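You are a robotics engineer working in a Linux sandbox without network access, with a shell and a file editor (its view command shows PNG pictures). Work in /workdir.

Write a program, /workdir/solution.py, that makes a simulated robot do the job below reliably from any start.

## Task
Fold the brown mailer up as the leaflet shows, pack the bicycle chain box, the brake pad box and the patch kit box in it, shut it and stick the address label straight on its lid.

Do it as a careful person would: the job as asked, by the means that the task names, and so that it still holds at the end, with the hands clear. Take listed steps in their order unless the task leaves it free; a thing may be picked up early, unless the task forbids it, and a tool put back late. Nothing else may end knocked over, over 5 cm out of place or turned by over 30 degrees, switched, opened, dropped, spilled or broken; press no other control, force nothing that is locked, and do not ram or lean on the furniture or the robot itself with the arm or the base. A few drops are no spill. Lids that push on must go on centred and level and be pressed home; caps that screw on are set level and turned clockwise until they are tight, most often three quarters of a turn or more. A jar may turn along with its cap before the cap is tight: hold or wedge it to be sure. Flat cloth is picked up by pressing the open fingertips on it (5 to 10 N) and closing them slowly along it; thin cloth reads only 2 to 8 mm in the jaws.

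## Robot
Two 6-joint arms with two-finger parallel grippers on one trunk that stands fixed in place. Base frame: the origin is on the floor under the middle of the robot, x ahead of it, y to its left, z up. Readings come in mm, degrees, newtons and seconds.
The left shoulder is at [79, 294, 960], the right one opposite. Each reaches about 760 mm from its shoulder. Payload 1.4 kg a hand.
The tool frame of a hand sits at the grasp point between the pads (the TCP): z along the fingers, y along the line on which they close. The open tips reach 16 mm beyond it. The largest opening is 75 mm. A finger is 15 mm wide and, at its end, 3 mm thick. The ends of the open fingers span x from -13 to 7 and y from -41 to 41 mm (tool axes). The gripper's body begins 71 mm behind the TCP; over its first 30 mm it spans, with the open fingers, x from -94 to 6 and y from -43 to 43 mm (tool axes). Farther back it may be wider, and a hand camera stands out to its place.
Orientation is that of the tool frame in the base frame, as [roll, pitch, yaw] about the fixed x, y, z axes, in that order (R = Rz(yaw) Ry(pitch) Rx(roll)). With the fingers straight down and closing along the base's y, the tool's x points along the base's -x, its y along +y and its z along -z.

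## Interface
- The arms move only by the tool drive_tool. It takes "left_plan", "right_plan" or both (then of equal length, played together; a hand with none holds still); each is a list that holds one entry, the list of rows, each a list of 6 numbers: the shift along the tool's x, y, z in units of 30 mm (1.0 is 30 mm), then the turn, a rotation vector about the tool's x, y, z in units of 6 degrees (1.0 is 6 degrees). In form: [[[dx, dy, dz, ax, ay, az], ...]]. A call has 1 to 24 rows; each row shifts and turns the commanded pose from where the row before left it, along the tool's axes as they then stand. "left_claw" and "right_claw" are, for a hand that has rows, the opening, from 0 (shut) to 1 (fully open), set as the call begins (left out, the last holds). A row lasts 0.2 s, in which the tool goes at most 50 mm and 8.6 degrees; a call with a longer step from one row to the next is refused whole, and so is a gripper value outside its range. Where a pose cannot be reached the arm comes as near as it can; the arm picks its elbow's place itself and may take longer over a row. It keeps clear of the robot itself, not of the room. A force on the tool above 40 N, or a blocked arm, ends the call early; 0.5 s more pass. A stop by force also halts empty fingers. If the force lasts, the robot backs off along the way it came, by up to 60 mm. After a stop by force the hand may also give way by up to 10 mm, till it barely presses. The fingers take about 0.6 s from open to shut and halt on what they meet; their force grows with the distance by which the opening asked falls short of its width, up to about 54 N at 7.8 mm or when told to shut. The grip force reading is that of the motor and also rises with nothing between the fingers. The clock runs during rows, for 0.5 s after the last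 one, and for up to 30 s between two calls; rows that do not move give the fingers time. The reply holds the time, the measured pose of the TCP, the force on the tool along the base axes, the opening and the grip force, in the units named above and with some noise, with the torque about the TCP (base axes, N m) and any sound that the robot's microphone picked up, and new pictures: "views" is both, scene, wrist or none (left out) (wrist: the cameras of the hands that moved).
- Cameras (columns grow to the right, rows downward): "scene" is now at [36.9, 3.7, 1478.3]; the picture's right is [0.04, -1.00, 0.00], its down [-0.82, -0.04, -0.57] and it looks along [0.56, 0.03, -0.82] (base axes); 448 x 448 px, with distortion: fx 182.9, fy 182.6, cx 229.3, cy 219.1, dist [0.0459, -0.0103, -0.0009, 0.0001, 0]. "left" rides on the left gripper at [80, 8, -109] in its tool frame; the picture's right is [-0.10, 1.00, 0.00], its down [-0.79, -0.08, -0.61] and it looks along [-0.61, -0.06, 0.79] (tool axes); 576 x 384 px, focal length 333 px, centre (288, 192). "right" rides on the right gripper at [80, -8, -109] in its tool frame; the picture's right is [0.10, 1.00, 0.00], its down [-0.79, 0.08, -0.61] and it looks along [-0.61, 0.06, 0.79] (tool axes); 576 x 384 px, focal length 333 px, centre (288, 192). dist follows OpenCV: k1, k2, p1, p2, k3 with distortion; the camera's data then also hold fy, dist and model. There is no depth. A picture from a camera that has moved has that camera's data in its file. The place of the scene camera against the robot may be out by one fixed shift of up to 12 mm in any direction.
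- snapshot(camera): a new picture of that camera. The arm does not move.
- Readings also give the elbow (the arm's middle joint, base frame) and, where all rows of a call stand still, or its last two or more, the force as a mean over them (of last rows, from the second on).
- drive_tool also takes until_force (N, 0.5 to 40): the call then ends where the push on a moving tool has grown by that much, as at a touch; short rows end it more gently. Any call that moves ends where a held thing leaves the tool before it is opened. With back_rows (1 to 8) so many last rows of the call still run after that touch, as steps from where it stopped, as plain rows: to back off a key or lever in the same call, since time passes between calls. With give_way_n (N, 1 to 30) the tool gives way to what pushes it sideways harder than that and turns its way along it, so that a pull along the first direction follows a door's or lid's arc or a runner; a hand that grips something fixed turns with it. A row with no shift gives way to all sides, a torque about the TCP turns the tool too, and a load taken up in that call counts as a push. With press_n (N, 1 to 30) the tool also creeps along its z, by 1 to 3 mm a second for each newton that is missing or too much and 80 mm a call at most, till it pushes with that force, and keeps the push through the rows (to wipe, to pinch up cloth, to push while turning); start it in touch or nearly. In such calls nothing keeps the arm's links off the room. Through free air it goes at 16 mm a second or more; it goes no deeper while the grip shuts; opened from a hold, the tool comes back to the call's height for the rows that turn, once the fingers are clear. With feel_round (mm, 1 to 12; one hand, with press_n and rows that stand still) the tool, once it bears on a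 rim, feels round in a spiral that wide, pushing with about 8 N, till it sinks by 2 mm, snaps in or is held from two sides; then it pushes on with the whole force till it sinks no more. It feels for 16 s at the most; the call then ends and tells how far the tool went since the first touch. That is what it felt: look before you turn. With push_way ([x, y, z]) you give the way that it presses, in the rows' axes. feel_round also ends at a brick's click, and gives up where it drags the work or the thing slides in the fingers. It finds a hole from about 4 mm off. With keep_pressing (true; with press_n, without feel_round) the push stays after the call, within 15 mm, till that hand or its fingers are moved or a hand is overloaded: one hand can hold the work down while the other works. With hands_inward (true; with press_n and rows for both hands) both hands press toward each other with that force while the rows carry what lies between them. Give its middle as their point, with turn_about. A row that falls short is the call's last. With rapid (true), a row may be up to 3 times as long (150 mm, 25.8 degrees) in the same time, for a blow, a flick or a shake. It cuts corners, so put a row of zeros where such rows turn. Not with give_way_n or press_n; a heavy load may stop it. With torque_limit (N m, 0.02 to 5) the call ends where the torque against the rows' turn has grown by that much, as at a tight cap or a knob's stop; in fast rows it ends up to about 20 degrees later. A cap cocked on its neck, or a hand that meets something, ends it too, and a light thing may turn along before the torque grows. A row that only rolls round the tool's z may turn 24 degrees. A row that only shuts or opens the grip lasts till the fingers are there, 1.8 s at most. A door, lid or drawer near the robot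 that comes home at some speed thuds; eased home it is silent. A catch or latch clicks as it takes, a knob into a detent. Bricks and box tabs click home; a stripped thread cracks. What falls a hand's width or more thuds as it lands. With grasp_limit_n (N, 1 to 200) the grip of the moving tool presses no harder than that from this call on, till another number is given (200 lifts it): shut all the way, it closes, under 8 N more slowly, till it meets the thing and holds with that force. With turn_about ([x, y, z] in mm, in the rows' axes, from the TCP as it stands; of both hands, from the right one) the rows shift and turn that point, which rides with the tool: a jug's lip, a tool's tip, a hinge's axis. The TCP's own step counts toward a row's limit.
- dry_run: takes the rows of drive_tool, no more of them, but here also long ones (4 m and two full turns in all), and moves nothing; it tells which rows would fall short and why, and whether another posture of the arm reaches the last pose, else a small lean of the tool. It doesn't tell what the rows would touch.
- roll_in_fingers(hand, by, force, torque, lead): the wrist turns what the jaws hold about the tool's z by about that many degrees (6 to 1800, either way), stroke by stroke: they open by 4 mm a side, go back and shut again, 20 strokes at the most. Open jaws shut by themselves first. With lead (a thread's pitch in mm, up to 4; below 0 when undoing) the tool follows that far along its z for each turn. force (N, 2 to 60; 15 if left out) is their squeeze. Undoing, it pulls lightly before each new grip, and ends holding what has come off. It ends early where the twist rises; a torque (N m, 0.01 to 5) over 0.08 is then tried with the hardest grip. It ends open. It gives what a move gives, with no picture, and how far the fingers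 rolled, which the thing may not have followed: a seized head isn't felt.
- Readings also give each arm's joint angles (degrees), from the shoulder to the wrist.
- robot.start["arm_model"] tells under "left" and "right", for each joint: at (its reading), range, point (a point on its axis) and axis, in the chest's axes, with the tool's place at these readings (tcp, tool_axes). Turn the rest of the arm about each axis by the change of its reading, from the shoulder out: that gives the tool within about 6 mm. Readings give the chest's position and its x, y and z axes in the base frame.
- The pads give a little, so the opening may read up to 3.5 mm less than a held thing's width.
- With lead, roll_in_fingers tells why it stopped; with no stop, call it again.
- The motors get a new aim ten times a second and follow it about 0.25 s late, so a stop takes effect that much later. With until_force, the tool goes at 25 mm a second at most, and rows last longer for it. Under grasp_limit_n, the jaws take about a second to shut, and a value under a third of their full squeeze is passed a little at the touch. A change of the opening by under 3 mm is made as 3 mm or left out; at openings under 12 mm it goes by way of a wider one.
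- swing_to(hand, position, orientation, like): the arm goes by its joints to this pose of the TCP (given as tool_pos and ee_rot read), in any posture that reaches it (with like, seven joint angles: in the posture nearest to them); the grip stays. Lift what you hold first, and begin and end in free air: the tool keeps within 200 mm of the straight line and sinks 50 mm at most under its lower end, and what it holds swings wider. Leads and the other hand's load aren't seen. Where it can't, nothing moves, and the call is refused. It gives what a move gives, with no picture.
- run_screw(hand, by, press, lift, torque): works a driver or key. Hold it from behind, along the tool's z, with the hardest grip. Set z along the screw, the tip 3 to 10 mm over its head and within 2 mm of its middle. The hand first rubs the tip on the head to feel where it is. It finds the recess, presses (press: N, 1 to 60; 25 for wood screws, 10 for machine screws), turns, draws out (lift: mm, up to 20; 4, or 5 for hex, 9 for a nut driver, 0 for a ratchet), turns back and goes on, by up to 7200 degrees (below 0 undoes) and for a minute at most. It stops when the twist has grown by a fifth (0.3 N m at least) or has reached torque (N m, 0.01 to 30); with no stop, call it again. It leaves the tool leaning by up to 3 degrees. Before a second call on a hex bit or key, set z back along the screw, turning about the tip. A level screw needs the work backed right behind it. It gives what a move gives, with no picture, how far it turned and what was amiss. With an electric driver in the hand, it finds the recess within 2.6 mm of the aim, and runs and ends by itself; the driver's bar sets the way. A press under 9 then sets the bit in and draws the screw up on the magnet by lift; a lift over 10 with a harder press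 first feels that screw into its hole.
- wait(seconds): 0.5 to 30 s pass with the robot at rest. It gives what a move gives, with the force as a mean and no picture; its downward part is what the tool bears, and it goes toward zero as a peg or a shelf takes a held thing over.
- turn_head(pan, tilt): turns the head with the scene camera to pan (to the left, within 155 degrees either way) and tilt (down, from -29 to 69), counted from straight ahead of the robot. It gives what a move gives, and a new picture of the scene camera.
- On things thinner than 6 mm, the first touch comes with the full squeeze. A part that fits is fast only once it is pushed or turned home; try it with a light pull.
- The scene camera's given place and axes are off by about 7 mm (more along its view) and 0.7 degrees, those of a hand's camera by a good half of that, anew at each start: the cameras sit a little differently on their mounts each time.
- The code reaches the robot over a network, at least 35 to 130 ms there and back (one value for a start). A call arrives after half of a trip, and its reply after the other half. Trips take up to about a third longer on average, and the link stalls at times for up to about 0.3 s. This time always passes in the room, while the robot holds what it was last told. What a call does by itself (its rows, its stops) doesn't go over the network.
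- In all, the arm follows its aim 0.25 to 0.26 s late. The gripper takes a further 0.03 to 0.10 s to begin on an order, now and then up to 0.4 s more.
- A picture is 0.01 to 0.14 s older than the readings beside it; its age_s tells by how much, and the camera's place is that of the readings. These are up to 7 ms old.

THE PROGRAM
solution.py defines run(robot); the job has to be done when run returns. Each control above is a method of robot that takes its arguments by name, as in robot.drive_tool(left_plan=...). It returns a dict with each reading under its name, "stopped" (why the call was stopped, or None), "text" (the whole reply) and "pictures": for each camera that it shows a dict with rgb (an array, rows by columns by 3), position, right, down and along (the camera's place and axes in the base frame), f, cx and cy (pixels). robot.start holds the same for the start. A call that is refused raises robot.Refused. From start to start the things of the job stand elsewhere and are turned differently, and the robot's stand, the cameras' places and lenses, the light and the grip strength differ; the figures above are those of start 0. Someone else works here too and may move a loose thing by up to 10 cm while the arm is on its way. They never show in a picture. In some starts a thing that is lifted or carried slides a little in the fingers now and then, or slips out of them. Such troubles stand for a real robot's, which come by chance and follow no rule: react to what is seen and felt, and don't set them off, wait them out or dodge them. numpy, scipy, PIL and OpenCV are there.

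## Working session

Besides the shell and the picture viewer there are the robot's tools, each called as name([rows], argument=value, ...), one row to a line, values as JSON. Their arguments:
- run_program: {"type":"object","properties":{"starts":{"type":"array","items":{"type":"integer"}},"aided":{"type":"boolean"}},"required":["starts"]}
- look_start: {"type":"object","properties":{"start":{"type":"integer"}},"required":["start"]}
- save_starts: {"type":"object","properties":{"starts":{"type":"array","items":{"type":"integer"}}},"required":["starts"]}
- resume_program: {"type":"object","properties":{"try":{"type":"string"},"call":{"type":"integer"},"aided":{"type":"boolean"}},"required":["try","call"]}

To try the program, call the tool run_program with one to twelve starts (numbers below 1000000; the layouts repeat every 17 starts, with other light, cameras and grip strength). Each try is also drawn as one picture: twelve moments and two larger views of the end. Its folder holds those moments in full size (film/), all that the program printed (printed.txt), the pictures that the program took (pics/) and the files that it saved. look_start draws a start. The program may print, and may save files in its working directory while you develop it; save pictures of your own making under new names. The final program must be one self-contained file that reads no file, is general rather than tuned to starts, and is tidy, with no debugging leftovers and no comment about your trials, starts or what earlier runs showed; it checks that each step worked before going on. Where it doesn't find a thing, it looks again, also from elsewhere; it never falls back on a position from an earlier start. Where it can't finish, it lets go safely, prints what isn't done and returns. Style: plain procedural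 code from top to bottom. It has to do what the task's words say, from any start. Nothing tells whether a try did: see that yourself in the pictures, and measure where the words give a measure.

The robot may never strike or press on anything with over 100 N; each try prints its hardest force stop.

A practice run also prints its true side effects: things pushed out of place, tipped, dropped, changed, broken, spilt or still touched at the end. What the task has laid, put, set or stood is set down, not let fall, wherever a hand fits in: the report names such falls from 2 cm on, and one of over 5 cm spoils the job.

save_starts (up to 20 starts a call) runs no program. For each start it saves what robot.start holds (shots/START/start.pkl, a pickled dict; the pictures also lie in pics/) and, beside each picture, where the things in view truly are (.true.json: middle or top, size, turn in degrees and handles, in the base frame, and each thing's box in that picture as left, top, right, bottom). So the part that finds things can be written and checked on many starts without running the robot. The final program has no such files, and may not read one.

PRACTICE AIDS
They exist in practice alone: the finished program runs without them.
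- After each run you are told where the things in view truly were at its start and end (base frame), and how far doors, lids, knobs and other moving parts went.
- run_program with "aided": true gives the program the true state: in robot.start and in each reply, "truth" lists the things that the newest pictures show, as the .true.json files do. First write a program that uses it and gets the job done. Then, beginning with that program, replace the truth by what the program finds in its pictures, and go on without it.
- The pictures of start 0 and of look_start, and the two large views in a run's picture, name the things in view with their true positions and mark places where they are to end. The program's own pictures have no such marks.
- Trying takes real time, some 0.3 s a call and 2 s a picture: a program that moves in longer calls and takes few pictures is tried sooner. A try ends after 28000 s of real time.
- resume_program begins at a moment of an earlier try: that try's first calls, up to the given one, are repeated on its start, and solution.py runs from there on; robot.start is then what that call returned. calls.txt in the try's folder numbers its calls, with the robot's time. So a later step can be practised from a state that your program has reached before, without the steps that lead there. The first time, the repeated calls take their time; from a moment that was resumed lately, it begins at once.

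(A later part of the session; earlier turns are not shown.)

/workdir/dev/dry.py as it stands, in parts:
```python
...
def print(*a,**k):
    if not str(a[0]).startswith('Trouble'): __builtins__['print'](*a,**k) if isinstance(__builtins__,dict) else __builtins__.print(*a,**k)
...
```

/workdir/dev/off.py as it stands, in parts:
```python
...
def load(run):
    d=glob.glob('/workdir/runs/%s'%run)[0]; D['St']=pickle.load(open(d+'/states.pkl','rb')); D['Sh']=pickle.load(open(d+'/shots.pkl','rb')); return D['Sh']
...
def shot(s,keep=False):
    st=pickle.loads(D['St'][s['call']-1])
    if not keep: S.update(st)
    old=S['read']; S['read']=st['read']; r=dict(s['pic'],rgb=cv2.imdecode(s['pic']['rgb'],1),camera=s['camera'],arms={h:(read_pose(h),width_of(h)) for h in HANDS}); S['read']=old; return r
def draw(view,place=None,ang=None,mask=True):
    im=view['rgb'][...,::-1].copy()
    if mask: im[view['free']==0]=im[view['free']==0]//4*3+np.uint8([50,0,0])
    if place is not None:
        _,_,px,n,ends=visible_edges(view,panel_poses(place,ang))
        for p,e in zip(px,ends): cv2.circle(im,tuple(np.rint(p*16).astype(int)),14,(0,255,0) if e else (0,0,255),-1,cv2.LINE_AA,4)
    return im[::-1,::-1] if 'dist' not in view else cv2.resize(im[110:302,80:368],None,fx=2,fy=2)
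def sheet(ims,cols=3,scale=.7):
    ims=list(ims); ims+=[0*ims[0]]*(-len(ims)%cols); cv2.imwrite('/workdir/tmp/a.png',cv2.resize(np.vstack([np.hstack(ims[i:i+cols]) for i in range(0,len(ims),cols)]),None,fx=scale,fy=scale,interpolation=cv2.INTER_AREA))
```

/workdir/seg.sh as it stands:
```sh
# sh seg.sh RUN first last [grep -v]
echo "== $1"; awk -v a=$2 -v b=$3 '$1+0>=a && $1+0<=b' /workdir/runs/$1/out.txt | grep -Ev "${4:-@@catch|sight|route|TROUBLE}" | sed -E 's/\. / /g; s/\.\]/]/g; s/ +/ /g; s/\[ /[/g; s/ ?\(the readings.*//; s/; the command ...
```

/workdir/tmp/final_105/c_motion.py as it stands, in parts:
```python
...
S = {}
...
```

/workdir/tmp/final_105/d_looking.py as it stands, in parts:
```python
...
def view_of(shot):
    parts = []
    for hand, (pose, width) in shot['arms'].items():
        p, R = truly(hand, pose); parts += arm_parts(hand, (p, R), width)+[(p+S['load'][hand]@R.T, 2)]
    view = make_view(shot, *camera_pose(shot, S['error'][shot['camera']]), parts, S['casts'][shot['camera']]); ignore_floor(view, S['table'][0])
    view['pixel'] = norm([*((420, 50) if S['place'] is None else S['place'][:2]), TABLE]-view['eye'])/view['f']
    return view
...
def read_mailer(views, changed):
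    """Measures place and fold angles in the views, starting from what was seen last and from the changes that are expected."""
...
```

```bash
cd /workdir; cat dev/off.py | head -80; cat final/b_vision.py
```

```text
import glob,sys
for f in sorted(glob.glob('/workdir/final/[a-z]_*.py'))+['/workdir/dev/hooks.py']: exec(compile(open(f).read(),f,'exec'))
D['out']=sys.stdout; S['casts']={k:[] for k in PARTS}
def load(run):
    d=glob.glob('/workdir/runs/%s'%run)[0]; D['St']=pickle.load(open(d+'/states.pkl','rb')); D['Sh']=pickle.load(open(d+'/shots.pkl','rb')); return D['Sh']
def state(call): S.update(pickle.loads(D['St'][call]))
def shot(s,keep=False):
    st=pickle.loads(D['St'][s['call']-1])
    if not keep: S.update(st)
    old=S['read']; S['read']=st['read']; r=dict(s['pic'],rgb=cv2.imdecode(s['pic']['rgb'],1),camera=s['camera'],arms={h:(read_pose(h),width_of(h)) for h in HANDS}); S['read']=old; return r
def draw(view,place=None,ang=None,mask=True):
    im=view['rgb'][...,::-1].copy()
    if mask: im[view['free']==0]=im[view['free']==0]//4*3+np.uint8([50,0,0])
    if place is not None:
        _,_,px,n,ends=visible_edges(view,panel_poses(place,ang))
        for p,e in zip(px,ends): cv2.circle(im,tuple(np.rint(p*16).astype(int)),14,(0,255,0) if e else (0,0,255),-1,cv2.LINE_AA,4)
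    return im[::-1,::-1] if 'dist' not in view else cv2.resize(im[110:302,80:368],None,fx=2,fy=2)
def sheet(ims,cols=3,scale=.7):
    ims=list(ims); ims+=[0*ims[0]]*(-len(ims)%cols); cv2.imwrite('/workdir/tmp/a.png',cv2.resize(np.vstack([np.hstack(ims[i:i+cols]) for i in range(0,len(ims),cols)]),None,fx=scale,fy=scale,interpolation=cv2.INTER_AREA))
#: Pictures. A view is a picture with the camera's true pose ('R', 'eye') and the maps made from it
CAMERA_MOUNT = {hand: (np.array([80, 8*SIDE[hand], -110.]), Rotation.from_matrix([[-.0975*SIDE[hand], -.7869, -.6093], [.9952, -.0771*SIDE[hand], -.0596*SIDE[hand]], [0, -.6122, .7907]]).as_matrix()) for hand in HANDS}
def project(view, points):
    """Pixel coordinates of points in the room."""
    local = (points-view['eye'])@view['R']; xy = local[..., :2]/np.maximum(local[..., 2:], 5.)
    if 'dist' in view:
        k1, k2, p1, p2, k3 = view['dist']; x = xy[..., 0]; y = xy[..., 1]; r2 = np.minimum(x*x+y*y, 4); gain = 1+r2*(k1+r2*(k2+r2*k3))
        xy = np.stack([x*gain+2*p1*x*y+p2*(r2+2*x*x), y*gain+p1*(r2+2*y*y)+2*p2*x*y], -1)
    return xy*[view['f'], view.get('fy', view['f'])]+[view['cx']-.5, view['cy']-.5]
def nudged(view, change):
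    """The view with its camera turned about its own axes and shifted."""
    return dict(view, R=view['R']@turn(change[:3]), eye=view['eye']+change[3:])
def sample(image, pixels, order=1): return map_coordinates(image, [pixels[..., 1], pixels[..., 0]], order=order, cval=0)
def paint(image, pixels, value): cv2.fillPoly(image, [np.rint(np.clip(pixels, -4000, 4000)*16).astype(np.int32)], value, cv2.LINE_8, 4)
def hull(pixels): return cv2.convexHull(pixels.astype(np.float32))[:, 0]
def make_view(picture, R, eye, parts, casts):
    """Adds the camera's pose, a mask of what the arms leave free, and maps of brownness and shade to a picture.

    casts gathers how brown grey things have looked to this camera."""
    view = dict(picture, R=R, eye=eye); rgb = cv2.GaussianBlur(picture['rgb'].astype(np.float32), (0, 0), .6); total = rgb.sum(2)+30
    free = np.ones(total.shape, np.float32); corners = np.array([(x, y, 0) for x in (-1, 1) for y in (-1, 1)])@R.T
    for points, radius in parts:
        ahead = points[(points-eye)@R[:, 2] > 20+radius]
        if len(ahead): paint(free, hull(project(view, (ahead[:, None]+corners*(radius+2.5)).reshape(-1, 3))), 0)
    red, green, blue = rgb.transpose(2, 0, 1); red = np.maximum(red, (red > 245)*(1.55*green-.55*blue))
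    brown = (red-blue-2*np.maximum(red-2*green+blue-.06*total, 0))/np.minimum(total, 450); grey = brown[(free > 0) & (total > 230) & (abs(brown) < .08)]
    if len(grey) > 500: casts.append(np.percentile(grey, 40))
    brown -= np.percentile(casts or [0], 40); card = np.clip((brown-.065)/.035, -1, 1); dark = (total < 150) & (cv2.dilate(card, np.ones((7, 7))) < 1)
    view.update(colour=rgb/total[..., None], open=free, free=free*~dark, brown=brown, card=card*free*~dark, shade=np.log(total))
    return view
def ignore_floor(view, front):
    """What is dim and lies beyond the table's front edge does not count as card, however brown it is."""
    rows, columns = np.indices(view['card'].shape); normal = cross(Y, [front, 0, TABLE]-view['eye'])@view['R']
    beyond = (columns-view['cx'])*normal[0]+(rows-view['cy'])*normal[1]+view['f']*normal[2] > 0; lit = view['shade'][(view['card'] > .9) & ~beyond]
    if len(lit): view['card'][beyond & (view['shade'] < np.percentile(lit, 75)-.45) & (view['card'] > 0)] = 0
def edge_samples(spacing=7.):
    """Points along the panels' edges: the panel's number, the point, the edge's direction and its outward normal."""
    rows = []
    for number, outline in enumerate(OUTLINES):
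        for a, b in zip(outline, np.roll(outline, -1, 0)):
            length = norm(b-a); along = unit(b-a)
            if length > 10: rows += [(number, *(a+s*along), *along, *cross(along, Z)) for s in np.linspace(3, length-3, max(2, int(length/spacing)))]
    rows = np.array(rows)
    return rows[:, 0].astype(int), rows[:, 1:4], rows[:, 4:7], rows[:, 7:]
def flat_map():
    """The number of the panel at each mm of the flat blank."""
    numbers = np.full((520, 520), -1, np.int32)
    for number, outline in enumerate(OUTLINES): paint(numbers, outline[:, :2]+260, number)
    return numbers
EDGE_PANEL, EDGE_POINT, EDGE_ALONG, EDGE_OUT = edge_samples()
FLAT_MAP = flat_map()
def cast(poses, eye, targets):
    """The first panel (or -1) on the ray to each target, and the share of the way at which it lies."""
    R, t = poses; origin = np.einsum('pij,pi->pj', R, eye-t)[:, None]; rays = (targets-eye)@R
    share = -origin[..., 2]/(rays[..., 2]+1e-9); cell = np.clip(origin[..., :2]+share[..., None]*rays[..., :2]+260.5, 0, 519).astype(int)
    share = np.where((FLAT_MAP[cell[..., 1], cell[..., 0]] == np.arange(len(R))[:, None]) & (share > 0), share, np.inf)
    return np.where(np.isfinite(share.min(0)), share.argmin(0), -1), share.min(0)
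def carried(poses, panels, points): return np.einsum('nij,nj->ni', poses[0][panels], points)+poses[1][panels]
def visible_edges(view, poses):
    """The edge samples that the camera sees: panel, flat point, pixel, normal in the picture, and whether the card ends there."""
    R = poses[0][EDGE_PANEL]; points = carried(poses, EDGE_PANEL, EDGE_POINT); rays = points-view['eye']; far = np.linalg.norm(rays, axis=1)
    outward = np.einsum('nij,nj->ni', R, EDGE_OUT); across = np.cross(np.einsum('nij,nj->ni', R, EDGE_ALONG), rays); sideways = np.linalg.norm(across, axis=1)
    across *= (np.sign((across*outward).sum(1))/(sideways+1e-9))[:, None]
    seen = (cast(poses, view['eye'], points-outward)[1] > 1-6/far) & (sideways > .3*far) & (rays@view['R'][:, 2] > 40)
    beyond, share = cast(poses, view['eye'], points+across*(2+2*far/view['f'])[:, None]); ends = beyond < 0
    seen &= ends | (abs((poses[0][beyond, :, 2]*R[:, :, 2]).sum(1)) < .85) | (abs(share-1)*far > 15)
    flat = EDGE_POINT+np.outer(ends*np.sign((across*R[:, :, 2]).sum(1)), Z*CARD/2); points = carried(poses, EDGE_PANEL, flat)
    pixels = project(view, points); along = project(view, points+np.einsum('nij,nj->ni', R, EDGE_ALONG))-pixels; normals = along[:, ::-1]*[1, -1]
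    normals *= (np.sign((normals*(project(view, points+across)-pixels)).sum(1))/(np.linalg.norm(normals, axis=1)+1e-9))[:, None]
    seen &= (sample(view['free'], pixels+3*normals, 0) > 0) & (sample(view['free'], pixels-3*normals, 0) > 0)
    return EDGE_PANEL[seen], flat[seen], pixels[seen], normals[seen], ends[seen]
def edge_strength(view, pixels, normals, ends, span):
    """How strong an edge is at each offset along the normals: the card's end by colour, a fold by shade."""
    offsets = np.arange(-span-3, span+3.1, .5); line = pixels[:, None]+normals[:, None]*offsets[:, None]
    brown = np.clip(sample(view['brown'], line), -.02, .26); shade = sample(view['shade'], line); free = sample(view['free'], line, 0)
    steps = abs(shade[:, 3:]-shade[:, :-3]); folds = (steps[:, 2:-7]+steps[:, 4:-5]+steps[:, 5:-4]+steps[:, 7:-2])/4
    strength = np.where(ends[:, None], (brown[:, 3:-9]-brown[:, 9:-3])/.12, folds/.14)
    return offsets[6:-6], strength*free[:, 2:-10]*free[:, 10:-2]
def silhouette(view, poses):
    image = np.zeros(view['card'].shape, np.uint8)
    for R, t, outline in zip(*poses, OUTLINES): paint(image, project(view, outline@R.T+t), 1)
    return image
def likeness(views, place, angles, folds=True):
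    """How well the mailer in this state explains the views, in square centimetres of card."""
    poses = panel_poses(place, angles); total = 0.
    for view in views:
        total += cv2.sumElems(view['card']*silhouette(view, poses))[0]*view['pixel']**2/100
        if folds and 'dist' not in view:
            _, _, pixels, normals, ends = visible_edges(view, poses); strength = edge_strength(view, pixels, normals, ends, 1.5)[1].max(1, initial=0)
            total += .6*(np.minimum(strength, 1)-.45).sum()
    return total
def search_place(views, place, angles, steps):
    """Climbs to the place at which the mailer's silhouette fits best."""
    place = np.array(place, float); best = likeness(views, place, angles, False)
    for step in steps:
        for _ in range(6):
            trials = [place+sign*step*way for way in (X, Y, .4*Z) for sign in (-1, 1)]; scores = [likeness(views, trial, angles, False) for trial in trials]
            if max(scores) <= best: break
            best = max(scores); place = trials[np.argmax(scores)]
    return place
def search_angles(views, place, angles, expected, names, offsets):
    """Tries each named fold at the offsets from its angle and keeps the best, leaning to what is expected."""
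    angles = dict(angles)
    for name in names:
        low, high = {'floor': (0, 50), 'lid': (-30, 92), 'outer': (0, 100)}.get(name.split()[-1], (-30, 125)); trials = [angles[name]]+[a for a in angles[name]+offsets if low <= a <= high]
        scores = [likeness(views, place, {**angles, name: a})-min(2.5, ((a-expected[name])/15)**2) for a in trials]
        angles[name] = trials[np.argmax(scores)]
    return angles
def fit_mailer(views, start, mean, covariance, spans):
    """Refines a state on the edges in the views. It holds the place, the fold angles and a change of each camera's pose.

    Returns the state, its covariance, the share of the visible outline that was found, and that outline's number of samples."""
    x = np.array(start, float); prior = np.linalg.inv(covariance)
    def misses(x):
        poses = panel_poses(x[:3], dict(zip(NAMES, x[3:20])))
        return np.concatenate([((project(nudged(view, change), carried(poses, panels, flat))-targets)*normals).sum(1) for view, change, (panels, flat, targets, normals) in zip(views, x[20:].reshape(-1, 6), matches)])
    for span in spans:
        poses = panel_poses(x[:3], dict(zip(NAMES, x[3:20]))); matches = []; weights = []; outline = []
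        for view, change in zip(views, x[20:].reshape(-1, 6)):
            panels, flat, pixels, normals, ends = visible_edges(nudged(view, change), poses); wide = 'dist' in view
            offsets, strength = edge_strength(view, pixels, normals, ends, max(2, span//2) if wide else span)
            best = (strength*(1-.4*(offsets/span)**2)).argmax(1); peak = strength[np.arange(len(best)), best]
            near = np.maximum(strength-.6*peak[:, None], 0)*(abs(offsets-offsets[best, None]) <= 1.5); offset = near@offsets/(near.sum(1)+1e-9)
            found = (peak > (.3 if wide else .45)) & (ends | (not wide))
            matches.append((panels[found], flat[found], (pixels+normals*offset[:, None])[found], normals[found]))
            weights.append(np.where(ends, .5, .15)[found]); outline.append((found & (abs(offset) < 2))[ends])
        miss = misses(x); slopes = np.stack([(misses(x+.01*e)-miss)/.01 for e in np.eye(len(x))], 1); step = 0*x
        for _ in range(6):
            weight = np.concatenate(weights)/(1+((miss+slopes@step)/(span/4))**2)
            covariance = np.linalg.inv(slopes.T@(slopes*weight[:, None])+prior); step = -covariance@(slopes.T@(weight*miss)+prior@(x-mean))
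        x = x+step
    outline = np.concatenate(outline)
    return x, covariance, outline.sum()/(len(outline)+5), len(outline)
def tip_corners(width): return np.array([[7.3, s*(width/2+2.2), 10.] for s in (-1, 1)])
def find_tips(picture, hand, width):
    """The pixels of the two fingertips' outer corners in a hand's own picture, or None."""
    grey = picture['rgb'].astype(np.float32).mean(2); eye, R = CAMERA_MOUNT[hand]; corners = []
    for side, (u, v) in zip((-1, 1), project(dict(picture, R=R, eye=eye), tip_corners(width)).astype(int)):
        window = cv2.resize(grey[v-30:v+50, u-45:u+45], None, fx=4, fy=4); light = np.median(window[:40]); dark = np.percentile(window[240:], 10)
        blobs = cv2.connectedComponents(cv2.morphologyEx((window < (light+dark)/2).astype(np.uint8), cv2.MORPH_OPEN, np.ones((9, 9))))[1]
        number = np.bincount(blobs[-1][blobs[-1] > 0], minlength=2).argmax(); finger = blobs == number; top = (finger.sum(1) >= 10).argmax()
        row = np.nonzero(finger[min(top+12, 319)])[0]
        if light < dark+60 or number == 0 or not 20 <= top <= 250 or not 18 < len(row) < 62: return None
        column = row[0] if side < 0 else row[-1]+1
        corners.append([u-45.5+column/4, v-30.5+(top+12)/4])
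    return np.array(corners)
def grid(xs, ys, z): return np.stack([*np.meshgrid(xs, ys, indexing='ij'), np.full((len(xs), len(ys)), z)], -1)
def table_edges(view):
    """x of the table's front edge and y of its right and left edges, from the scene view. Beyond all three it is darker."""
    xs = np.arange(150, 460, 2.); shade = sample(view['shade'], project(view, grid(xs, np.arange(-200, 260, 10.), TABLE)))
    front = xs[4:-4][np.median(shade[8:]-shade[:-8], 1).argmax()]
    ys = np.arange(-640, 700, 4.); pixels = project(view, grid(front+np.arange(20, 690, 10.), ys, TABLE)); shade = sample(view['shade'], pixels)
    free = sample(view['open'], pixels, 0); free = free[:, 5:]*free[:, :-5]; steps = ((shade[:, 5:]-shade[:, :-5]).clip(-1, 1)*free).sum(0)/(free.sum(0)+5); rising, falling = steps[:-238], -steps[238:]
    right = ys[(np.minimum(rising, falling)+.2*(rising+falling)).argmax()]+10
    return np.array([front, right, right+950])
def tint(view, channel):
    """How much one colour stands out from the other two, from 0 to 1."""
    colour = view['colour']; others = np.delete(colour, channel, 2)
    return np.clip((colour[..., channel]-others.max(2)-(channel == 0)*(others[..., 0]-others[..., 1]).clip(0)*1.5-.03)/.1, 0, 1)*(view['shade'] > 4.4)
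def rectangle(size, count=10):
    """Points on the sides of a rectangle about the origin, and their outward normals."""
    along = np.linspace(-.45, .45, count)[:, None]; sides = ((X, Y), (-X, Y), (Y, X), (-Y, X))
    return np.vstack([(out/2+along*way)*[size[0], size[1], 0] for out, way in sides]), np.repeat([out for out, way in sides], count, 0)
def fit_block(view, guess, size, base, contrast, known=False):
    """Searches round a guess, closely if it is known well, for a block that stands at the height base.

    Returns its place and the share of its outline found."""
    points, normals = rectangle(size); place = np.array([*guess[:2], guess[2]*known]); pixel = norm([*guess[:2], base]-view['eye'])/view['f']
    for step, turns, gap in ((6, np.arange(0, 180, 10), 6), (2, np.arange(-12, 13, 3), 3), (.7, np.arange(-4, 5), 1.5))[known:]:
        shifts = np.arange(-4, 5)*step; gap = max(gap, 1.3*pixel); trials = place+np.stack(np.meshgrid(shifts, shifts, turns), -1).reshape(-1, 3)
        R = Rotation.from_euler('z', trials[:, 2:], degrees=True).as_matrix().transpose(0, 2, 1); rim = points@R+(trials*[1, 1, 0])[:, None]; out = normals@R
        rim[..., 2] = base+size[2]*(((view['eye']-rim)*out).sum(2) < 0); inner = project(view, rim-gap*out); outer = project(view, rim+gap*out)
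        seen = sample(view['open'], inner, 0)*sample(view['open'], outer, 0); scores = (contrast(inner, outer)*seen).sum(1)/(.6*seen.sum(1)+.4*len(points)); best = trials[scores.argmax()]
        weights = np.exp((scores-scores.max())/.02)*(abs(trials-best) <= [2*step, 2*step, 10]).all(1); place = weights@trials/weights.sum()
    return place, scores.max()
def peaks_of(values, points, width):
    """The three points round which a square of this many samples holds the most."""
    values = cv2.blur(values.astype(np.float32), (width, width)); peaks = []
    while len(peaks) < 3 and values.max() > .03:
        distance = np.linalg.norm(points-points.reshape(-1, 3)[values.argmax()], axis=2)
        peaks.append(points[(values > .8*values.max()) & (distance < 50)].mean(0)); values[distance < 90] = 0
    return peaks
def best_of(fits): return max(fits, key=lambda fit: fit[1], default=(None, 0))
def box_contrast(view, channel):
    """A function that tells how far a box's colour or its white stripe ends between pairs of pixels."""
    colour = tint(view, channel)*view['open']
    def contrast(inner, outer):
        white = (sample(view['shade'], inner)-sample(view['shade'], outer))/.15
        return np.maximum(sample(colour, inner), white.clip(0, .9)*(sample(view['brown'], inner) < .05))-sample(colour, outer)
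    return contrast
def spot_box(view, channel, size, points):
    """A coloured box on the table among the points: its place and the share of its outline found."""
    peaks = peaks_of(sample(tint(view, channel)*view['open'], project(view, points)), points, 14)
    return best_of(fit_block(view, peak, size, TABLE, box_contrast(view, channel)) for peak in peaks)
def spot_label(view, size, points):
    """The white label on its dark dispenser among the points: its place and the share of its outline found."""
    pixels = project(view, points); shade = sample(view['shade'], pixels); free = sample(view['open'], pixels, 0)
    if free.sum() < 100: return None, 0
    level = np.percentile(shade[free > 0], 70); dark = cv2.blur((shade < level-.45)*free, (40, 40))
    white = (shade > level-.05)*free*(sample(view['brown'], pixels) < .06)*np.minimum(dark*3, 1)
    def contrast(inner, outer): return ((sample(view['shade'], inner)-sample(view['shade'], outer))/.5).clip(-1, 1)
    near = cv2.blur(white.astype(np.float32), (14, 14))*(1-cv2.blur((shade > level-.2)*1., (34, 34)))
    return best_of(fit_block(view, peak, size, points[0, 0, 2], contrast) for peak in peaks_of(near, points, 3))
```

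```bash
cd /workdir; cat tmp/v.py; ls runs/105_start628/ runs/105_start628/pics | tail -40
```

```text
exec(open('/workdir/dev/off.py').read())
Sh=load(sys.argv[1]); a,b=int(sys.argv[2]),int(sys.argv[3]); sel=[s for s in Sh if a<=s['call']<=b]
if len(sys.argv)>4: sel=[s for s in sel if s['call'] in map(int,sys.argv[4].split(','))]
ims=[]
for s in sel:
    im=cv2.imdecode(s['pic']['rgb'],1)[...,::-1]
    im=np.ascontiguousarray(im[::-1,::-1] if s['camera']!='scene' else cv2.resize(im[110:302,80:368],None,fx=2,fy=2)); cv2.putText(im,'%d %s'%(s['call'],s['camera'][0]),(5,20),0,.7,(0,0,255),2); ims.append(im)
print([s['call'] for s in sel]); sheet(ims,3,float(__import__('os').environ.get('SC',.8)))
913_right.json
913_right.png
932_right.json
932_right.png
944_left.json
944_left.png
947_right.json
947_right.png
949_right.json
949_right.png
952_left.json
952_left.png
957_left.json
957_left.png
959_right.json
959_right.png
966_right.json
966_right.png
969_right.json
969_right.png
974_right.json
974_right.png
977_right.json
977_right.png
978_right.json
978_right.png
984_right.json
984_right.png
986_right.json
986_right.png
987_right.json
987_right.png
991_right.json
991_right.png
992_right.json
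992_right.png
996_right.json
996_right.png
997_right.json
997_right.png
```

```bash
cd /workdir; cat > tmp/s40.py <<'E'
exec(open('/workdir/dev/off.py').read())
ims=[]
for run,calls in (('105_start628',(1010,1041,1073)),('105_start626',(945,974,981))):
    Sh=load(run)
    for s in Sh:
        if s['call'] in calls:
            sh=shot(s); v=view_of(sh); p=S['place'].copy(); ims.append(draw(v,S['place'],S['angles']))
            r=read_mailer([v],{}); print(run,s['call'],r,S['place']-p)
sheet(ims,3,.8)
E
python3 tmp/s40.py
```

```text
105_start628 1010 0.6065573770491803 [-2.8 86.4  0.6]
105_start628 1041 0.6101694915254238 [-3.8 89.5  0.3]
105_start628 1073 0.5932203389830508 [0. 0. 0.]
105_start626 945 0.6226415094339622 [-14.4  96.6   5.6]
105_start626 974 0.4406779661016949 [0. 0. 0.]
105_start626 981 0.41935483870967744 [0. 0. 0.]
```

View /workdir/tmp/a.png

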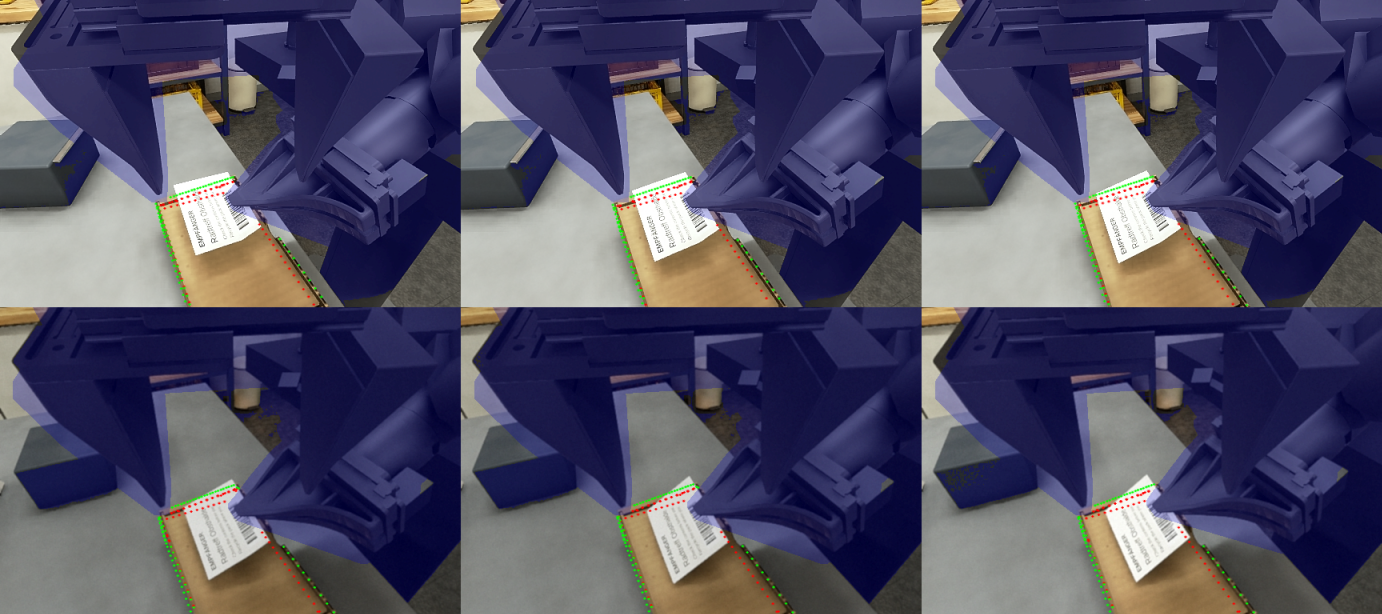

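```bash
cd /workdir; grep -n "STEP" runs/105_start619/out.txt | head -30; W=190 sh seg.sh 105_start619 470 600 | cut -c1-200 | head -70
```

```text
6:53 STEP moving the bicycle chain box aside 
13:79 STEP moving the brake pad box aside 
18:100 STEP raising the front and back walls 
34:211 STEP folding the back wall 
38:235 STEP folding the front wall 
43:267 STEP folding the right ears 
54:304 STEP folding the left ears 
65:343 STEP folding the right side wall 
99:458 STEP folding the left side wall 
136:572 STEP packing the bicycle chain box 
142:601 STEP packing the bicycle chain box 
151:632 STEP packing the brake pad box 
156:646 STEP packing the brake pad box 
166:679 STEP packing the patch kit box 
175:710 STEP folding the right wing 
180:729 STEP folding the right wing 
185:743 STEP folding the right wing 
190:757 STEP folding the right wing 
195:771 STEP folding the right wing 
200:785 STEP folding the right wing 
205:805 STEP folding the right wing 
== 105_start619
476 @caught l [162 -26 34] [-4 0 -1] w50 liw=51 lwt=17 low=5 B[3 -2 0] t0
486 @under l [191 4 3] [-0 -2 2] w40 low=1 B[3 -2 0] t0
491 @in l [147 8 6] [-3 -1 1] w40 low=9 B[3 -2 0] t0
495 @creased l [144 0 7] [-5 6 -16] w19 lwt=75 low=0 B[3 -3 0] t0
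505 look 0.94 at [407 86 -92] err [1.5 -0.9 -0.4] fw-4 | fw=89 bw=88 lfe=78 lbe~81 lwt~75 liw~28 rfe=89 rbe=89 row=90 rwt=85 riw=94
521 @up l [73 -3 65] [-3 1 1] w62 low=90 lbe=90 lfe=90 B[0 0 0] t0
525 @rolled l [69 3 47] [-1 1 0] w40 liw=44 lwt=66 B[0 0 0] t0
531 @rolled l [76 5 23] [-3 3 -4] w23 liw=61 lwt=98 B[0 0 0] t0
537 @closed l [76 4 26] [1 -1 0] w16 liw=89 lwt=79 B[-3 -7 0] t1
538 @@lever l [76 1 25] [-1 -0 -3] w17 6 9.2 
539 !! ow 6 (left hand): the held thing left the tool
540 @@lever l [81 2 25] [1 -1 -4] w16 11 7.0 
541 @@lever l [86 0 24] [0 -0 -4] w16 13.5 6.1 
542 !! heard: click
542 @@lever l [87 -1 23] [1 1 -6] w17 16 12.8 
543 !! ow 6 (left hand): the held thing left the tool
546 @leaving l [80 5 28] [-1 -0 -2] w32 lwt=70 B[-4 1 -3] t0
554 look 0.71 at [330 154 -101] err [2.2 -1.1 -0.2] lbe+4 llw-7 lwt+33 liw+30 | fw=88 bw=88 lfe~89 lbe=85 low~88 lwt=54 liw=61 rfe~89 rbe=89 row=90 rwt=85 riw=94
560 look 0.78 at [332 153 -101] err [4.2 -2.3 -0.3] lfe+4 lbe+4 low+38 lwt+33 liw+30 | fw=88 bw=88 lfe=85 lbe=85 low=52 lwt=54 liw=61 rfe=89 rbe=89 row=90 rwt=85 riw=94
562 @@gain l [85 -5 87] [1 -1 0] w0 0.66 0.00 
569 @seated l [84 -9 56] [-1 0 -18] w0 liw=70 lwt=51 B[0 0 0] t0
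572 STEP packing the bicycle chain box 
574 @@gain r [53 -50 78] [-4 1 -0] w30 0.81 6.0 
591 look 0.79 at [410 85 -91] err [3.4 -3.9 0.1] lbe+5 low+39 lwt+37 liw+30 | fw=90 bw=89 lfe=86 lbe=85 low=51 lwt=51 liw=61 rfe=89 rbe=89 row=90 rwt=85 riw=94
593 look at bicycle chain box [527.7 322.3 90.3] 0.80 err [0.7 2.3 -0.7]
593 pull bicycle chain box [527.7 322.3 -89.7] 
```

```bash
cd /workdir; for f in runs/10[345]_start*/out.txt; do n=$(grep -c "@rock\| rock " $f); e=$(grep "look at label" $f | tail -1 | sed 's/.*look at label//' | cut -c1-70); l=$(grep " rock " $f | tail -1 | cut -c1-120); t=$(grep " taken " $f | tail -1| cut -c1-100); echo "$(basename $(dirname $f)) n=$n $e"; done; grep -h -E " rock | taken | pinched | ready " runs/105_start621/out.txt runs/105_start628/out.txt | cut -c1-170
```

```text
103_start402 n=6  [ 598.4 -172.9 124.1] 0.97 err [-1.6  4.1  1.1]
103_start405 n=6  [ 510.5 -221.3 89. ] 0.92 err [ 1.5 -5.3  0. ]
103_start406 n=0  [ 594.5 -303.8 112.2] 0.82 err [ 4.5 -4.8  0.2]
103_start408 n=9  [ 522.1 -274. 74.3] 0.87 err [-2.9 -5.   0.3]
103_start409 n=6  [ 415.9 -374.2 89.2] 0.95 err [-3.1 -7.2  0.2]
103_start410 n=6  [ 585.4 -323.7 99.6] 0.98 err [-13.6  -9.7  -0.4]
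103_start411 n=4  [ 666. -161.6 98.8] 0.82 err [-3.  -3.6  0.8]
103_start413 n=6  [ 553.8 -168.7 105. ] 0.94 err [-4.2  0.3  1. ]
103_start414 n=6  [ 643.1 -232.3 93.3] 0.91 err [-4.9 -6.3  0.3]
103_start415 n=4  [ 439.8 -318.6 87.7] 0.96 err [-1.2 -5.6 -0.3]
103_start416 n=7  [ 561. -145.7 86.9] 0.94 err [ 8.  -3.7 -0.1]
103_start418 n=6  [ 511.1 -365.5 88.2] 0.91 err [-13.9 -10.5   0.2]
104_start511 n=6  [ 415.7 -375.9 89. ] 0.94 err [-3.3 -8.9  0. ]
104_start512 n=4  [ 587.1 -323.6 99.7] 0.85 err [-11.9  -9.6  -0.3]
104_start513 n=0  [ 664.7 -160.6 99.2] 0.96 err [-4.3 -2.6  1.2]
104_start514 n=2  [ 573.4 -230.2 68.2] 0.79 err [-5.6 -2.2  0.2]
104_start516 n=6  [ 641.9 -230.7 93.6] 0.91 err [-6.1 -4.7  0.6]
104_start519 n=9  [ 538.5 -159.7 55.7] 0.82 err [ 2.5 -3.7 -0.3]
104_start520 n=6  [ 510.1 -368.7 87.9] 0.91 err [-14.9 -13.7  -0.1]
104_start521 n=4  [ 598.6 -171.3 124.3] 0.95 err [-1.4  5.7  1.3]
104_start522 n=7  [ 618.9 -136.2 65.9] 0.84 err [ 3.9 -9.2 -0.1]
104_start523 n=4  [ 526.8 -207.9 124.6] 0.95 err [-5.2 -1.9  0.6]
104_start525 n=6  [ 594.1 -304.8 112.2] 0.98 err [ 4.1 -5.8  0.2]
104_start526 n=11  [ 538.7 -160.1 69.4] 0.90 err [ 1.7 -3.1  0.4]
105_start612 n=8  [ 521.1 -272.8 74.5] 0.93 err [-3.9 -3.8  0.5]
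105_start613 n=6  [ 415.7 -372.8 89.2] 0.98 err [-3.3 -5.8  0.2]
105_start615 n=6  [ 666. -162.2 98.6] 0.91 err [-3.  -4.2  0.6]
105_start617 n=6  [ 555.3 -170.5 104.9] 0.93 err [-2.7 -1.5  0.9]
105_start619 n=0  [ 441.9 -319.5 87.6] 0.94 err [ 0.9 -6.5 -0.4]
105_start620 n=25  [ 559.1 -154. 91.8] 0.89 err [ 4.1 -3.   0.8]
105_start621 n=14  [ 541.9 -160.7 55.7] 0.80 err [ 5.9 -4.7 -0.3]
105_start622 n=6  [ 512. -366.4 88.3] 0.93 err [-13.  -11.4   0.3]
105_start625 n=6  [ 530.2 -208.3 124.5] 0.90 err [-1.8 -2.3  0.5]
105_start626 n=1  [ 515.9 -220.4 89.5] 0.92 err [ 6.9 -4.4  0.5]
105_start627 n=6  [ 594.1 -304.1 112.3] 0.90 err [ 4.1 -5.1  0.3]
105_start628 n=7  [ 538.7 -161. 69.3] 0.86 err [ 1.7 -4.   0.3]
```

```bash
cd /workdir; for r in 621 620 628 613; do echo == $r; grep -h -E "@@rock|@taken|@pinched|@ready|pitch" runs/105_start$r/out.txt | cut -c1-120; done
```

```text
== 621
965 pitch 28 8.0 
970 @ready r [202. 70. 75.] [ 0. 0. -1.] w36  B[0 0 0] t0
976 @pinched r [224. 96. 80.] [ 1. 1. -2.] w0  B[0 0 0] t0
977 @@rock r [225. 96. 82.] [ 2. -6. 5.] w0 10 2.1 21.8 
978 @@rock r [220. 98. 84.] [-1. 5. 1.] w0 10 4.4 21.8 
979 @@rock r [226. 94. 84.] [ 2. -3. 3.] w0 14 3.1 21.9 
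980 @@rock r [218. 100. 85.] [-2. 6. 0.] w0 14 6.2 22.0 
981 @@rock r [229. 92. 86.] [ 2. -3. 3.] w0 18 4.1 22.2 
982 @@rock r [215. 102. 88.] [-2. 4. 1.] w0 18 9.6 22.1 
983 @@rock r [231. 90. 87.] [ 3. -1. 2.] w1 21 4.1 25.3 
984 @@rock r [212. 103. 90.] [-0. 4. 2.] w0 21 11.0 25.2 
985 @@rock r [230. 88. 87.] [ 1. -2. 2.] w1 24 3.6 26.9 
986 @@rock r [207. 104. 91.] [-1. 3. 3.] w0 24 14.1 27.3 
987 @@rock r [229. 86. 88.] [ 1. -2. 2.] w1 26 3.8 28.7 
988 @@rock r [203. 104. 92.] [1. 3. 2.] w0 26 16.2 29.7 
989 @@rock r [225. 86. 87.] [ 2. -0. 1.] w1 26 3.9 30.5 
990 @@rock r [200. 103. 92.] [-1. 2. 3.] w0 26 17.9 31.9 
992 @taken r [204. 66. 85.] [-1. -7. 13.] w0  B[0 0 0] t0
== 620
936 pitch 28 20.3 
942 @ready r [219. 130. 76.] [-0. 0. 0.] w36  B[0 0 0] t0
948 @pinched r [219. 165. 78.] [ 1. -0. -1.] w0  B[0 0 0] t0
949 @@rock r [219. 166. 80.] [ 2. -4. 4.] w2 10 2.3 30.9 
950 @@rock r [217. 165. 80.] [-2. 1. 2.] w2 10 1.7 27.1 
951 @@rock r [218. 166. 81.] [ 2. -4. 4.] w3 14 2.8 31.7 
952 @@rock r [218. 164. 80.] [-1. 2. 3.] w3 14 1.7 26.4 
953 @@rock r [218. 165. 81.] [ 2. -4. 5.] w3 18 2.2 32.4 
954 @@rock r [214. 163. 85.] [-1. 5. 2.] w1 18 6.2 25.8 
955 @@rock r [223. 166. 83.] [ 2. -2. 3.] w2 21 4.0 37.6 
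956 @@rock r [211. 164. 87.] [-1. 4. 2.] w1 21 8.2 28.7 
957 @@rock r [224. 166. 85.] [ 1. -4. 3.] w3 24 4.8 38.1 
958 @@rock r [208. 163. 89.] [-0. 5. 2.] w1 24 11.3 28.8 
959 @@rock r [224. 165. 84.] [ 1. -3. 4.] w4 26 4.0 38.6 
960 @@rock r [211. 163. 90.] [0. 3. 3.] w1 26 12.3 29.2 
961 @@rock r [224. 164. 82.] [ 1. -5. 6.] w5 26 2.1 38.6 
962 @@rock r [212. 161. 89.] [0. 3. 3.] w2 26 10.6 30.0 
963 @@rock r [222. 163. 82.] [-0. -4. 5.] w5 26 2.2 38.6 
964 @@rock r [215. 160. 87.] [-1. 5. 2.] w2 26 8.5 30.8 
965 @@rock r [223. 162. 82.] [-0. -3. 3.] w5 26 1.8 36.3 
966 @@rock r [218. 159. 87.] [-2. 0. 4.] w3 26 8.4 30.5 
972 pitch 28 28.9 
977 @ready r [232. 133. 75.] [ 1. 1. -1.] w36  B[0 0 0] t0
983 @pinched r [228. 168. 78.] [-0. -1. 0.] w0  B[0 0 0] t0
984 @@rock r [227. 169. 80.] [ 1. -4. 6.] w2 10 1.9 33.3 
985 @@rock r [226. 168. 80.] [-0. 1. 3.] w2 10 1.5 29.5 
986 @@rock r [227. 169. 80.] [ 2. -3. 4.] w4 14 2.5 34.0 
987 @@rock r [226. 167. 80.] [-1. 1. 3.] w3 14 1.5 28.7 
988 @@rock r [227. 169. 80.] [ 1. -3. 5.] w3 18 2.0 34.7 
989 @@rock r [224. 166. 82.] [-1. 4. 1.] w2 18 4.0 28.0 
990 @@rock r [223. 182. 110.] [ 1. -1. 0.] w0 21 34.9 40.1 
992 @taken r [235. 130. 137.] [ 1. -0. 2.] w0  B[0 0 0] t0
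== 628
982 pitch 28 10.7 
988 @ready r [225. 84. 75.] [-3. 2. -2.] w36  B[0 0 0] t0
992 @pinched r [238. 119. 78.] [ 0. 1. -1.] w0  B[0 0 0] t0
993 @@rock r [238. 121. 79.] [ 0. -0. 3.] w2 10 1.5 24.4 
994 @@rock r [237. 120. 79.] [-0. 3. 1.] w3 10 1.5 22.2 
995 @@rock r [237. 121. 79.] [ 2. -1. 2.] w3 14 1.6 25.0 
996 @@rock r [237. 120. 79.] [-2. 4. 2.] w3 14 1.6 21.9 
997 @@rock r [236. 121. 79.] [ 2. -2. 1.] w4 18 2.0 25.7 
998 @@rock r [236. 120. 79.] [-0. 4. 3.] w3 18 1.7 21.7 
999 @@rock r [234. 132. 99.] [ 1. -0. 1.] w0 21 25.3 29.7 
1001 @taken r [226. 87. 134.] [-2. 1. 1.] w0  B[0 0 0] t0
== 613
911 pitch 46 8.6 
916 @ready r [439. -32. 75.] [-1. 2. 0.] w36  B[0 0 0] t0
921 @pinched r [438. 5. 81.] [ 3. 8. -8.] w0  B[0 0 0] t0
922 @@rock r [437. 6. 82.] [1. 1. 4.] w0 10 1.6 29.3 
923 @@rock r [437. 6. 82.] [ 1. 3. -2.] w0 10 1.2 27.9 
924 @@rock r [438. 7. 82.] [1. 0. 5.] w1 14 2.0 29.0 
925 @@rock r [437. 6. 82.] [-1. 2. 0.] w1 14 1.4 27.1 
926 @@rock r [440. 7. 83.] [1. 2. 3.] w1 18 2.9 28.5 
927 @@rock r [442. 20. 103.] [-0. -0. -2.] w0 18 26.9 26.1 
929 @taken r [440. -32. 139.] [ 1. -0. 1.] w0  B[0 0 0] t0
```

```bash
cd /workdir; cat > tmp/s41.py <<'E'
import glob,re
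for f in sorted(glob.glob('runs/10[2345]_start*/out.txt')):
    z0=None; rows=[]; out=[]
    for l in open(f):
        m=re.match(r'(\d+) (@+\w+) r \[(.*?)\] \[(.*?)\] w(\d+)(.*)',l)
        if not m: continue
        p=[float(v) for v in m[3].split()]
        if m[2]=='@pinched':
            if rows: out.append('FAIL n=%d maxz=%.0f'%(len(rows),max(r[0] for r in rows)))
            z0=p[2]; rows=[]
        elif m[2]=='@@rock': rows.append((p[2]-z0,m[6].split(),m[5]))
        elif m[2]=='@taken' and rows:
            out.append('n=%d z0=%d rise=%.0f prev=%s last=%s w=%s taken z=%.0f F=%s'%(len(rows),z0,rows[-1][0],[int(r[0]) for r in rows[-3:-1]],' '.join(rows[-1][1]),[r[2] for r in rows[-3:-1]],p[2],m[4])); rows=[]
    if rows: out.append('FAIL n=%d maxz=%.0f'%(len(rows),max(r[0] for r in rows)))
    if out: print(f.split('/')[1][:3],f.split('start')[1][:3],' | '.join(out))
E
python3 tmp/s41.py
```

```text
102 301 n=10 z0=78 rise=29 prev=[10, 14] last=24 28.9 32.4 w=['0', '0'] taken z=126 F= 1. -1. 2.
102 302 n=4 z0=78 rise=29 prev=[2, 4] last=14 29.3 32.7 w=['1', '0'] taken z=131 F=0. 0. 1.
102 307 n=10 z0=81 rise=22 prev=[3, 5] last=24 22.1 26.5 w=['3', '3'] taken z=136 F= 0. -0. 2.
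102 309 FAIL n=14 maxz=6
102 310 n=1 z0=79 rise=23 prev=[] last=10 23.3 25.6 w=[] taken z=132 F=0. 0. 0.
102 315 n=2 z0=79 rise=21 prev=[11] last=10 21.1 21.2 w=['0'] taken z=130 F= 3. -3. 2.
103 402 n=6 z0=76 rise=40 prev=[2, 3] last=18 42.7 40.4 w=['4', '2'] taken z=137 F=-1. 1. 0.
103 405 n=6 z0=78 rise=20 prev=[1, 1] last=18 21.0 24.8 w=['3', '3'] taken z=139 F= 1. -1. 0.
103 408 n=9 z0=77 rise=34 prev=[7, 10] last=24 37.7 34.4 w=['1', '0'] taken z=138 F=-0. -2. 2.
103 409 n=6 z0=81 rise=16 prev=[0, 1] last=18 18.7 26.4 w=['1', '1'] taken z=135 F=-0. -0. 1.
103 410 n=6 z0=76 rise=37 prev=[2, 3] last=18 39.6 37.6 w=['3', '3'] taken z=137 F= 1. -0. 2.
103 411 n=4 z0=78 rise=24 prev=[1, 2] last=14 26.4 39.4 w=['1', '2'] taken z=136 F=-1. 0. 0.
103 413 n=6 z0=78 rise=27 prev=[2, 3] last=18 29.7 32.8 w=['2', '2'] taken z=137 F=0. 0. 2.
103 414 n=6 z0=77 rise=34 prev=[1, 1] last=18 36.0 37.0 w=['3', '3'] taken z=136 F=-0. 1. 0.
103 415 n=4 z0=80 rise=29 prev=[3, 6] last=14 30.2 25.1 w=['0', '0'] taken z=148 F= 0. -3. 1.
103 416 n=7 z0=78 rise=36 prev=[1, 7] last=21 39.7 38.2 w=['3', '1'] taken z=135 F=1. 0. 3.
103 418 n=6 z0=77 rise=27 prev=[1, 2] last=18 29.7 31.6 w=['3', '3'] taken z=138 F= 1. -1. 2.
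104 511 n=6 z0=81 rise=15 prev=[1, 1] last=18 18.4 26.3 w=['1', '1'] taken z=137 F=1. 0. 2.
104 512 n=4 z0=77 rise=28 prev=[2, 4] last=14 29.7 38.0 w=['0', '1'] taken z=134 F=1. 0. 3.
104 514 n=2 z0=78 rise=23 prev=[13] last=10 23.8 24.5 w=['0'] taken z=134 F=-1. 1. -0.
104 516 n=6 z0=78 rise=38 prev=[2, 2] last=18 39.7 36.6 w=['4', '3'] taken z=136 F= 1. -0. 2.
104 519 n=9 z0=79 rise=26 prev=[2, 8] last=24 27.4 27.0 w=['3', '1'] taken z=138 F=-0. 1. 1.
104 520 n=6 z0=77 rise=28 prev=[1, 2] last=18 31.0 31.4 w=['4', '3'] taken z=136 F= 0. -1. 2.
104 521 n=4 z0=77 rise=33 prev=[2, 4] last=14 35.7 40.4 w=['0', '1'] taken z=136 F= 0. -0. 2.
104 522 n=7 z0=77 rise=26 prev=[3, 10] last=21 26.9 34.5 w=['2', '0'] taken z=136 F= 1. -2. 1.
104 523 n=4 z0=77 rise=24 prev=[1, 4] last=14 27.5 35.7 w=['1', '0'] taken z=138 F=1. 0. 1.
104 525 n=6 z0=77 rise=34 prev=[3, 3] last=18 34.3 39.2 w=['4', '3'] taken z=139 F=-0. 0. 2.
104 526 n=11 z0=77 rise=25 prev=[7, 12] last=26 28.0 32.1 w=['1', '1'] taken z=135 F=-1. 0. 1.
105 612 n=8 z0=76 rise=24 prev=[7, 17] last=21 25.8 24.9 w=['1', '0'] taken z=138 F=-1. 0. 2.
105 613 n=6 z0=81 rise=22 prev=[1, 2] last=18 26.9 26.1 w=['1', '1'] taken z=139 F= 1. -0. 1.
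105 615 n=6 z0=78 rise=28 prev=[2, 2] last=18 30.3 38.9 w=['4', '4'] taken z=137 F=-1. 3. 0.
105 617 n=6 z0=78 rise=24 prev=[2, 2] last=18 25.5 33.1 w=['4', '3'] taken z=137 F=1. 0. 2.
105 620 FAIL n=18 maxz=12 | n=7 z0=78 rise=32 prev=[2, 4] last=21 34.9 40.1 w=['3', '2'] taken z=137 F= 1. -0. 2.
105 621 n=14 z0=80 rise=12 prev=[12, 7] last=26 17.9 31.9 w=['0', '1'] taken z=85 F=-1. -7. 13.
105 622 n=6 z0=76 rise=30 prev=[1, 2] last=18 32.0 31.7 w=['4', '3'] taken z=136 F= 1. -1. 3.
105 625 n=6 z0=77 rise=32 prev=[2, 3] last=18 35.0 35.8 w=['4', '2'] taken z=135 F=-0. 0. 3.
105 626 n=1 z0=78 rise=19 prev=[] last=10 22.1 31.1 w=[] taken z=137 F=-1. 0. 3.
105 627 n=6 z0=79 rise=35 prev=[0, 1] last=18 38.7 39.1 w=['3', '2'] taken z=132 F= 0. -3. 2.
105 628 n=7 z0=78 rise=21 prev=[1, 1] last=21 25.3 29.7 w=['4', '3'] taken z=134 F=-2. 1. 1.
```

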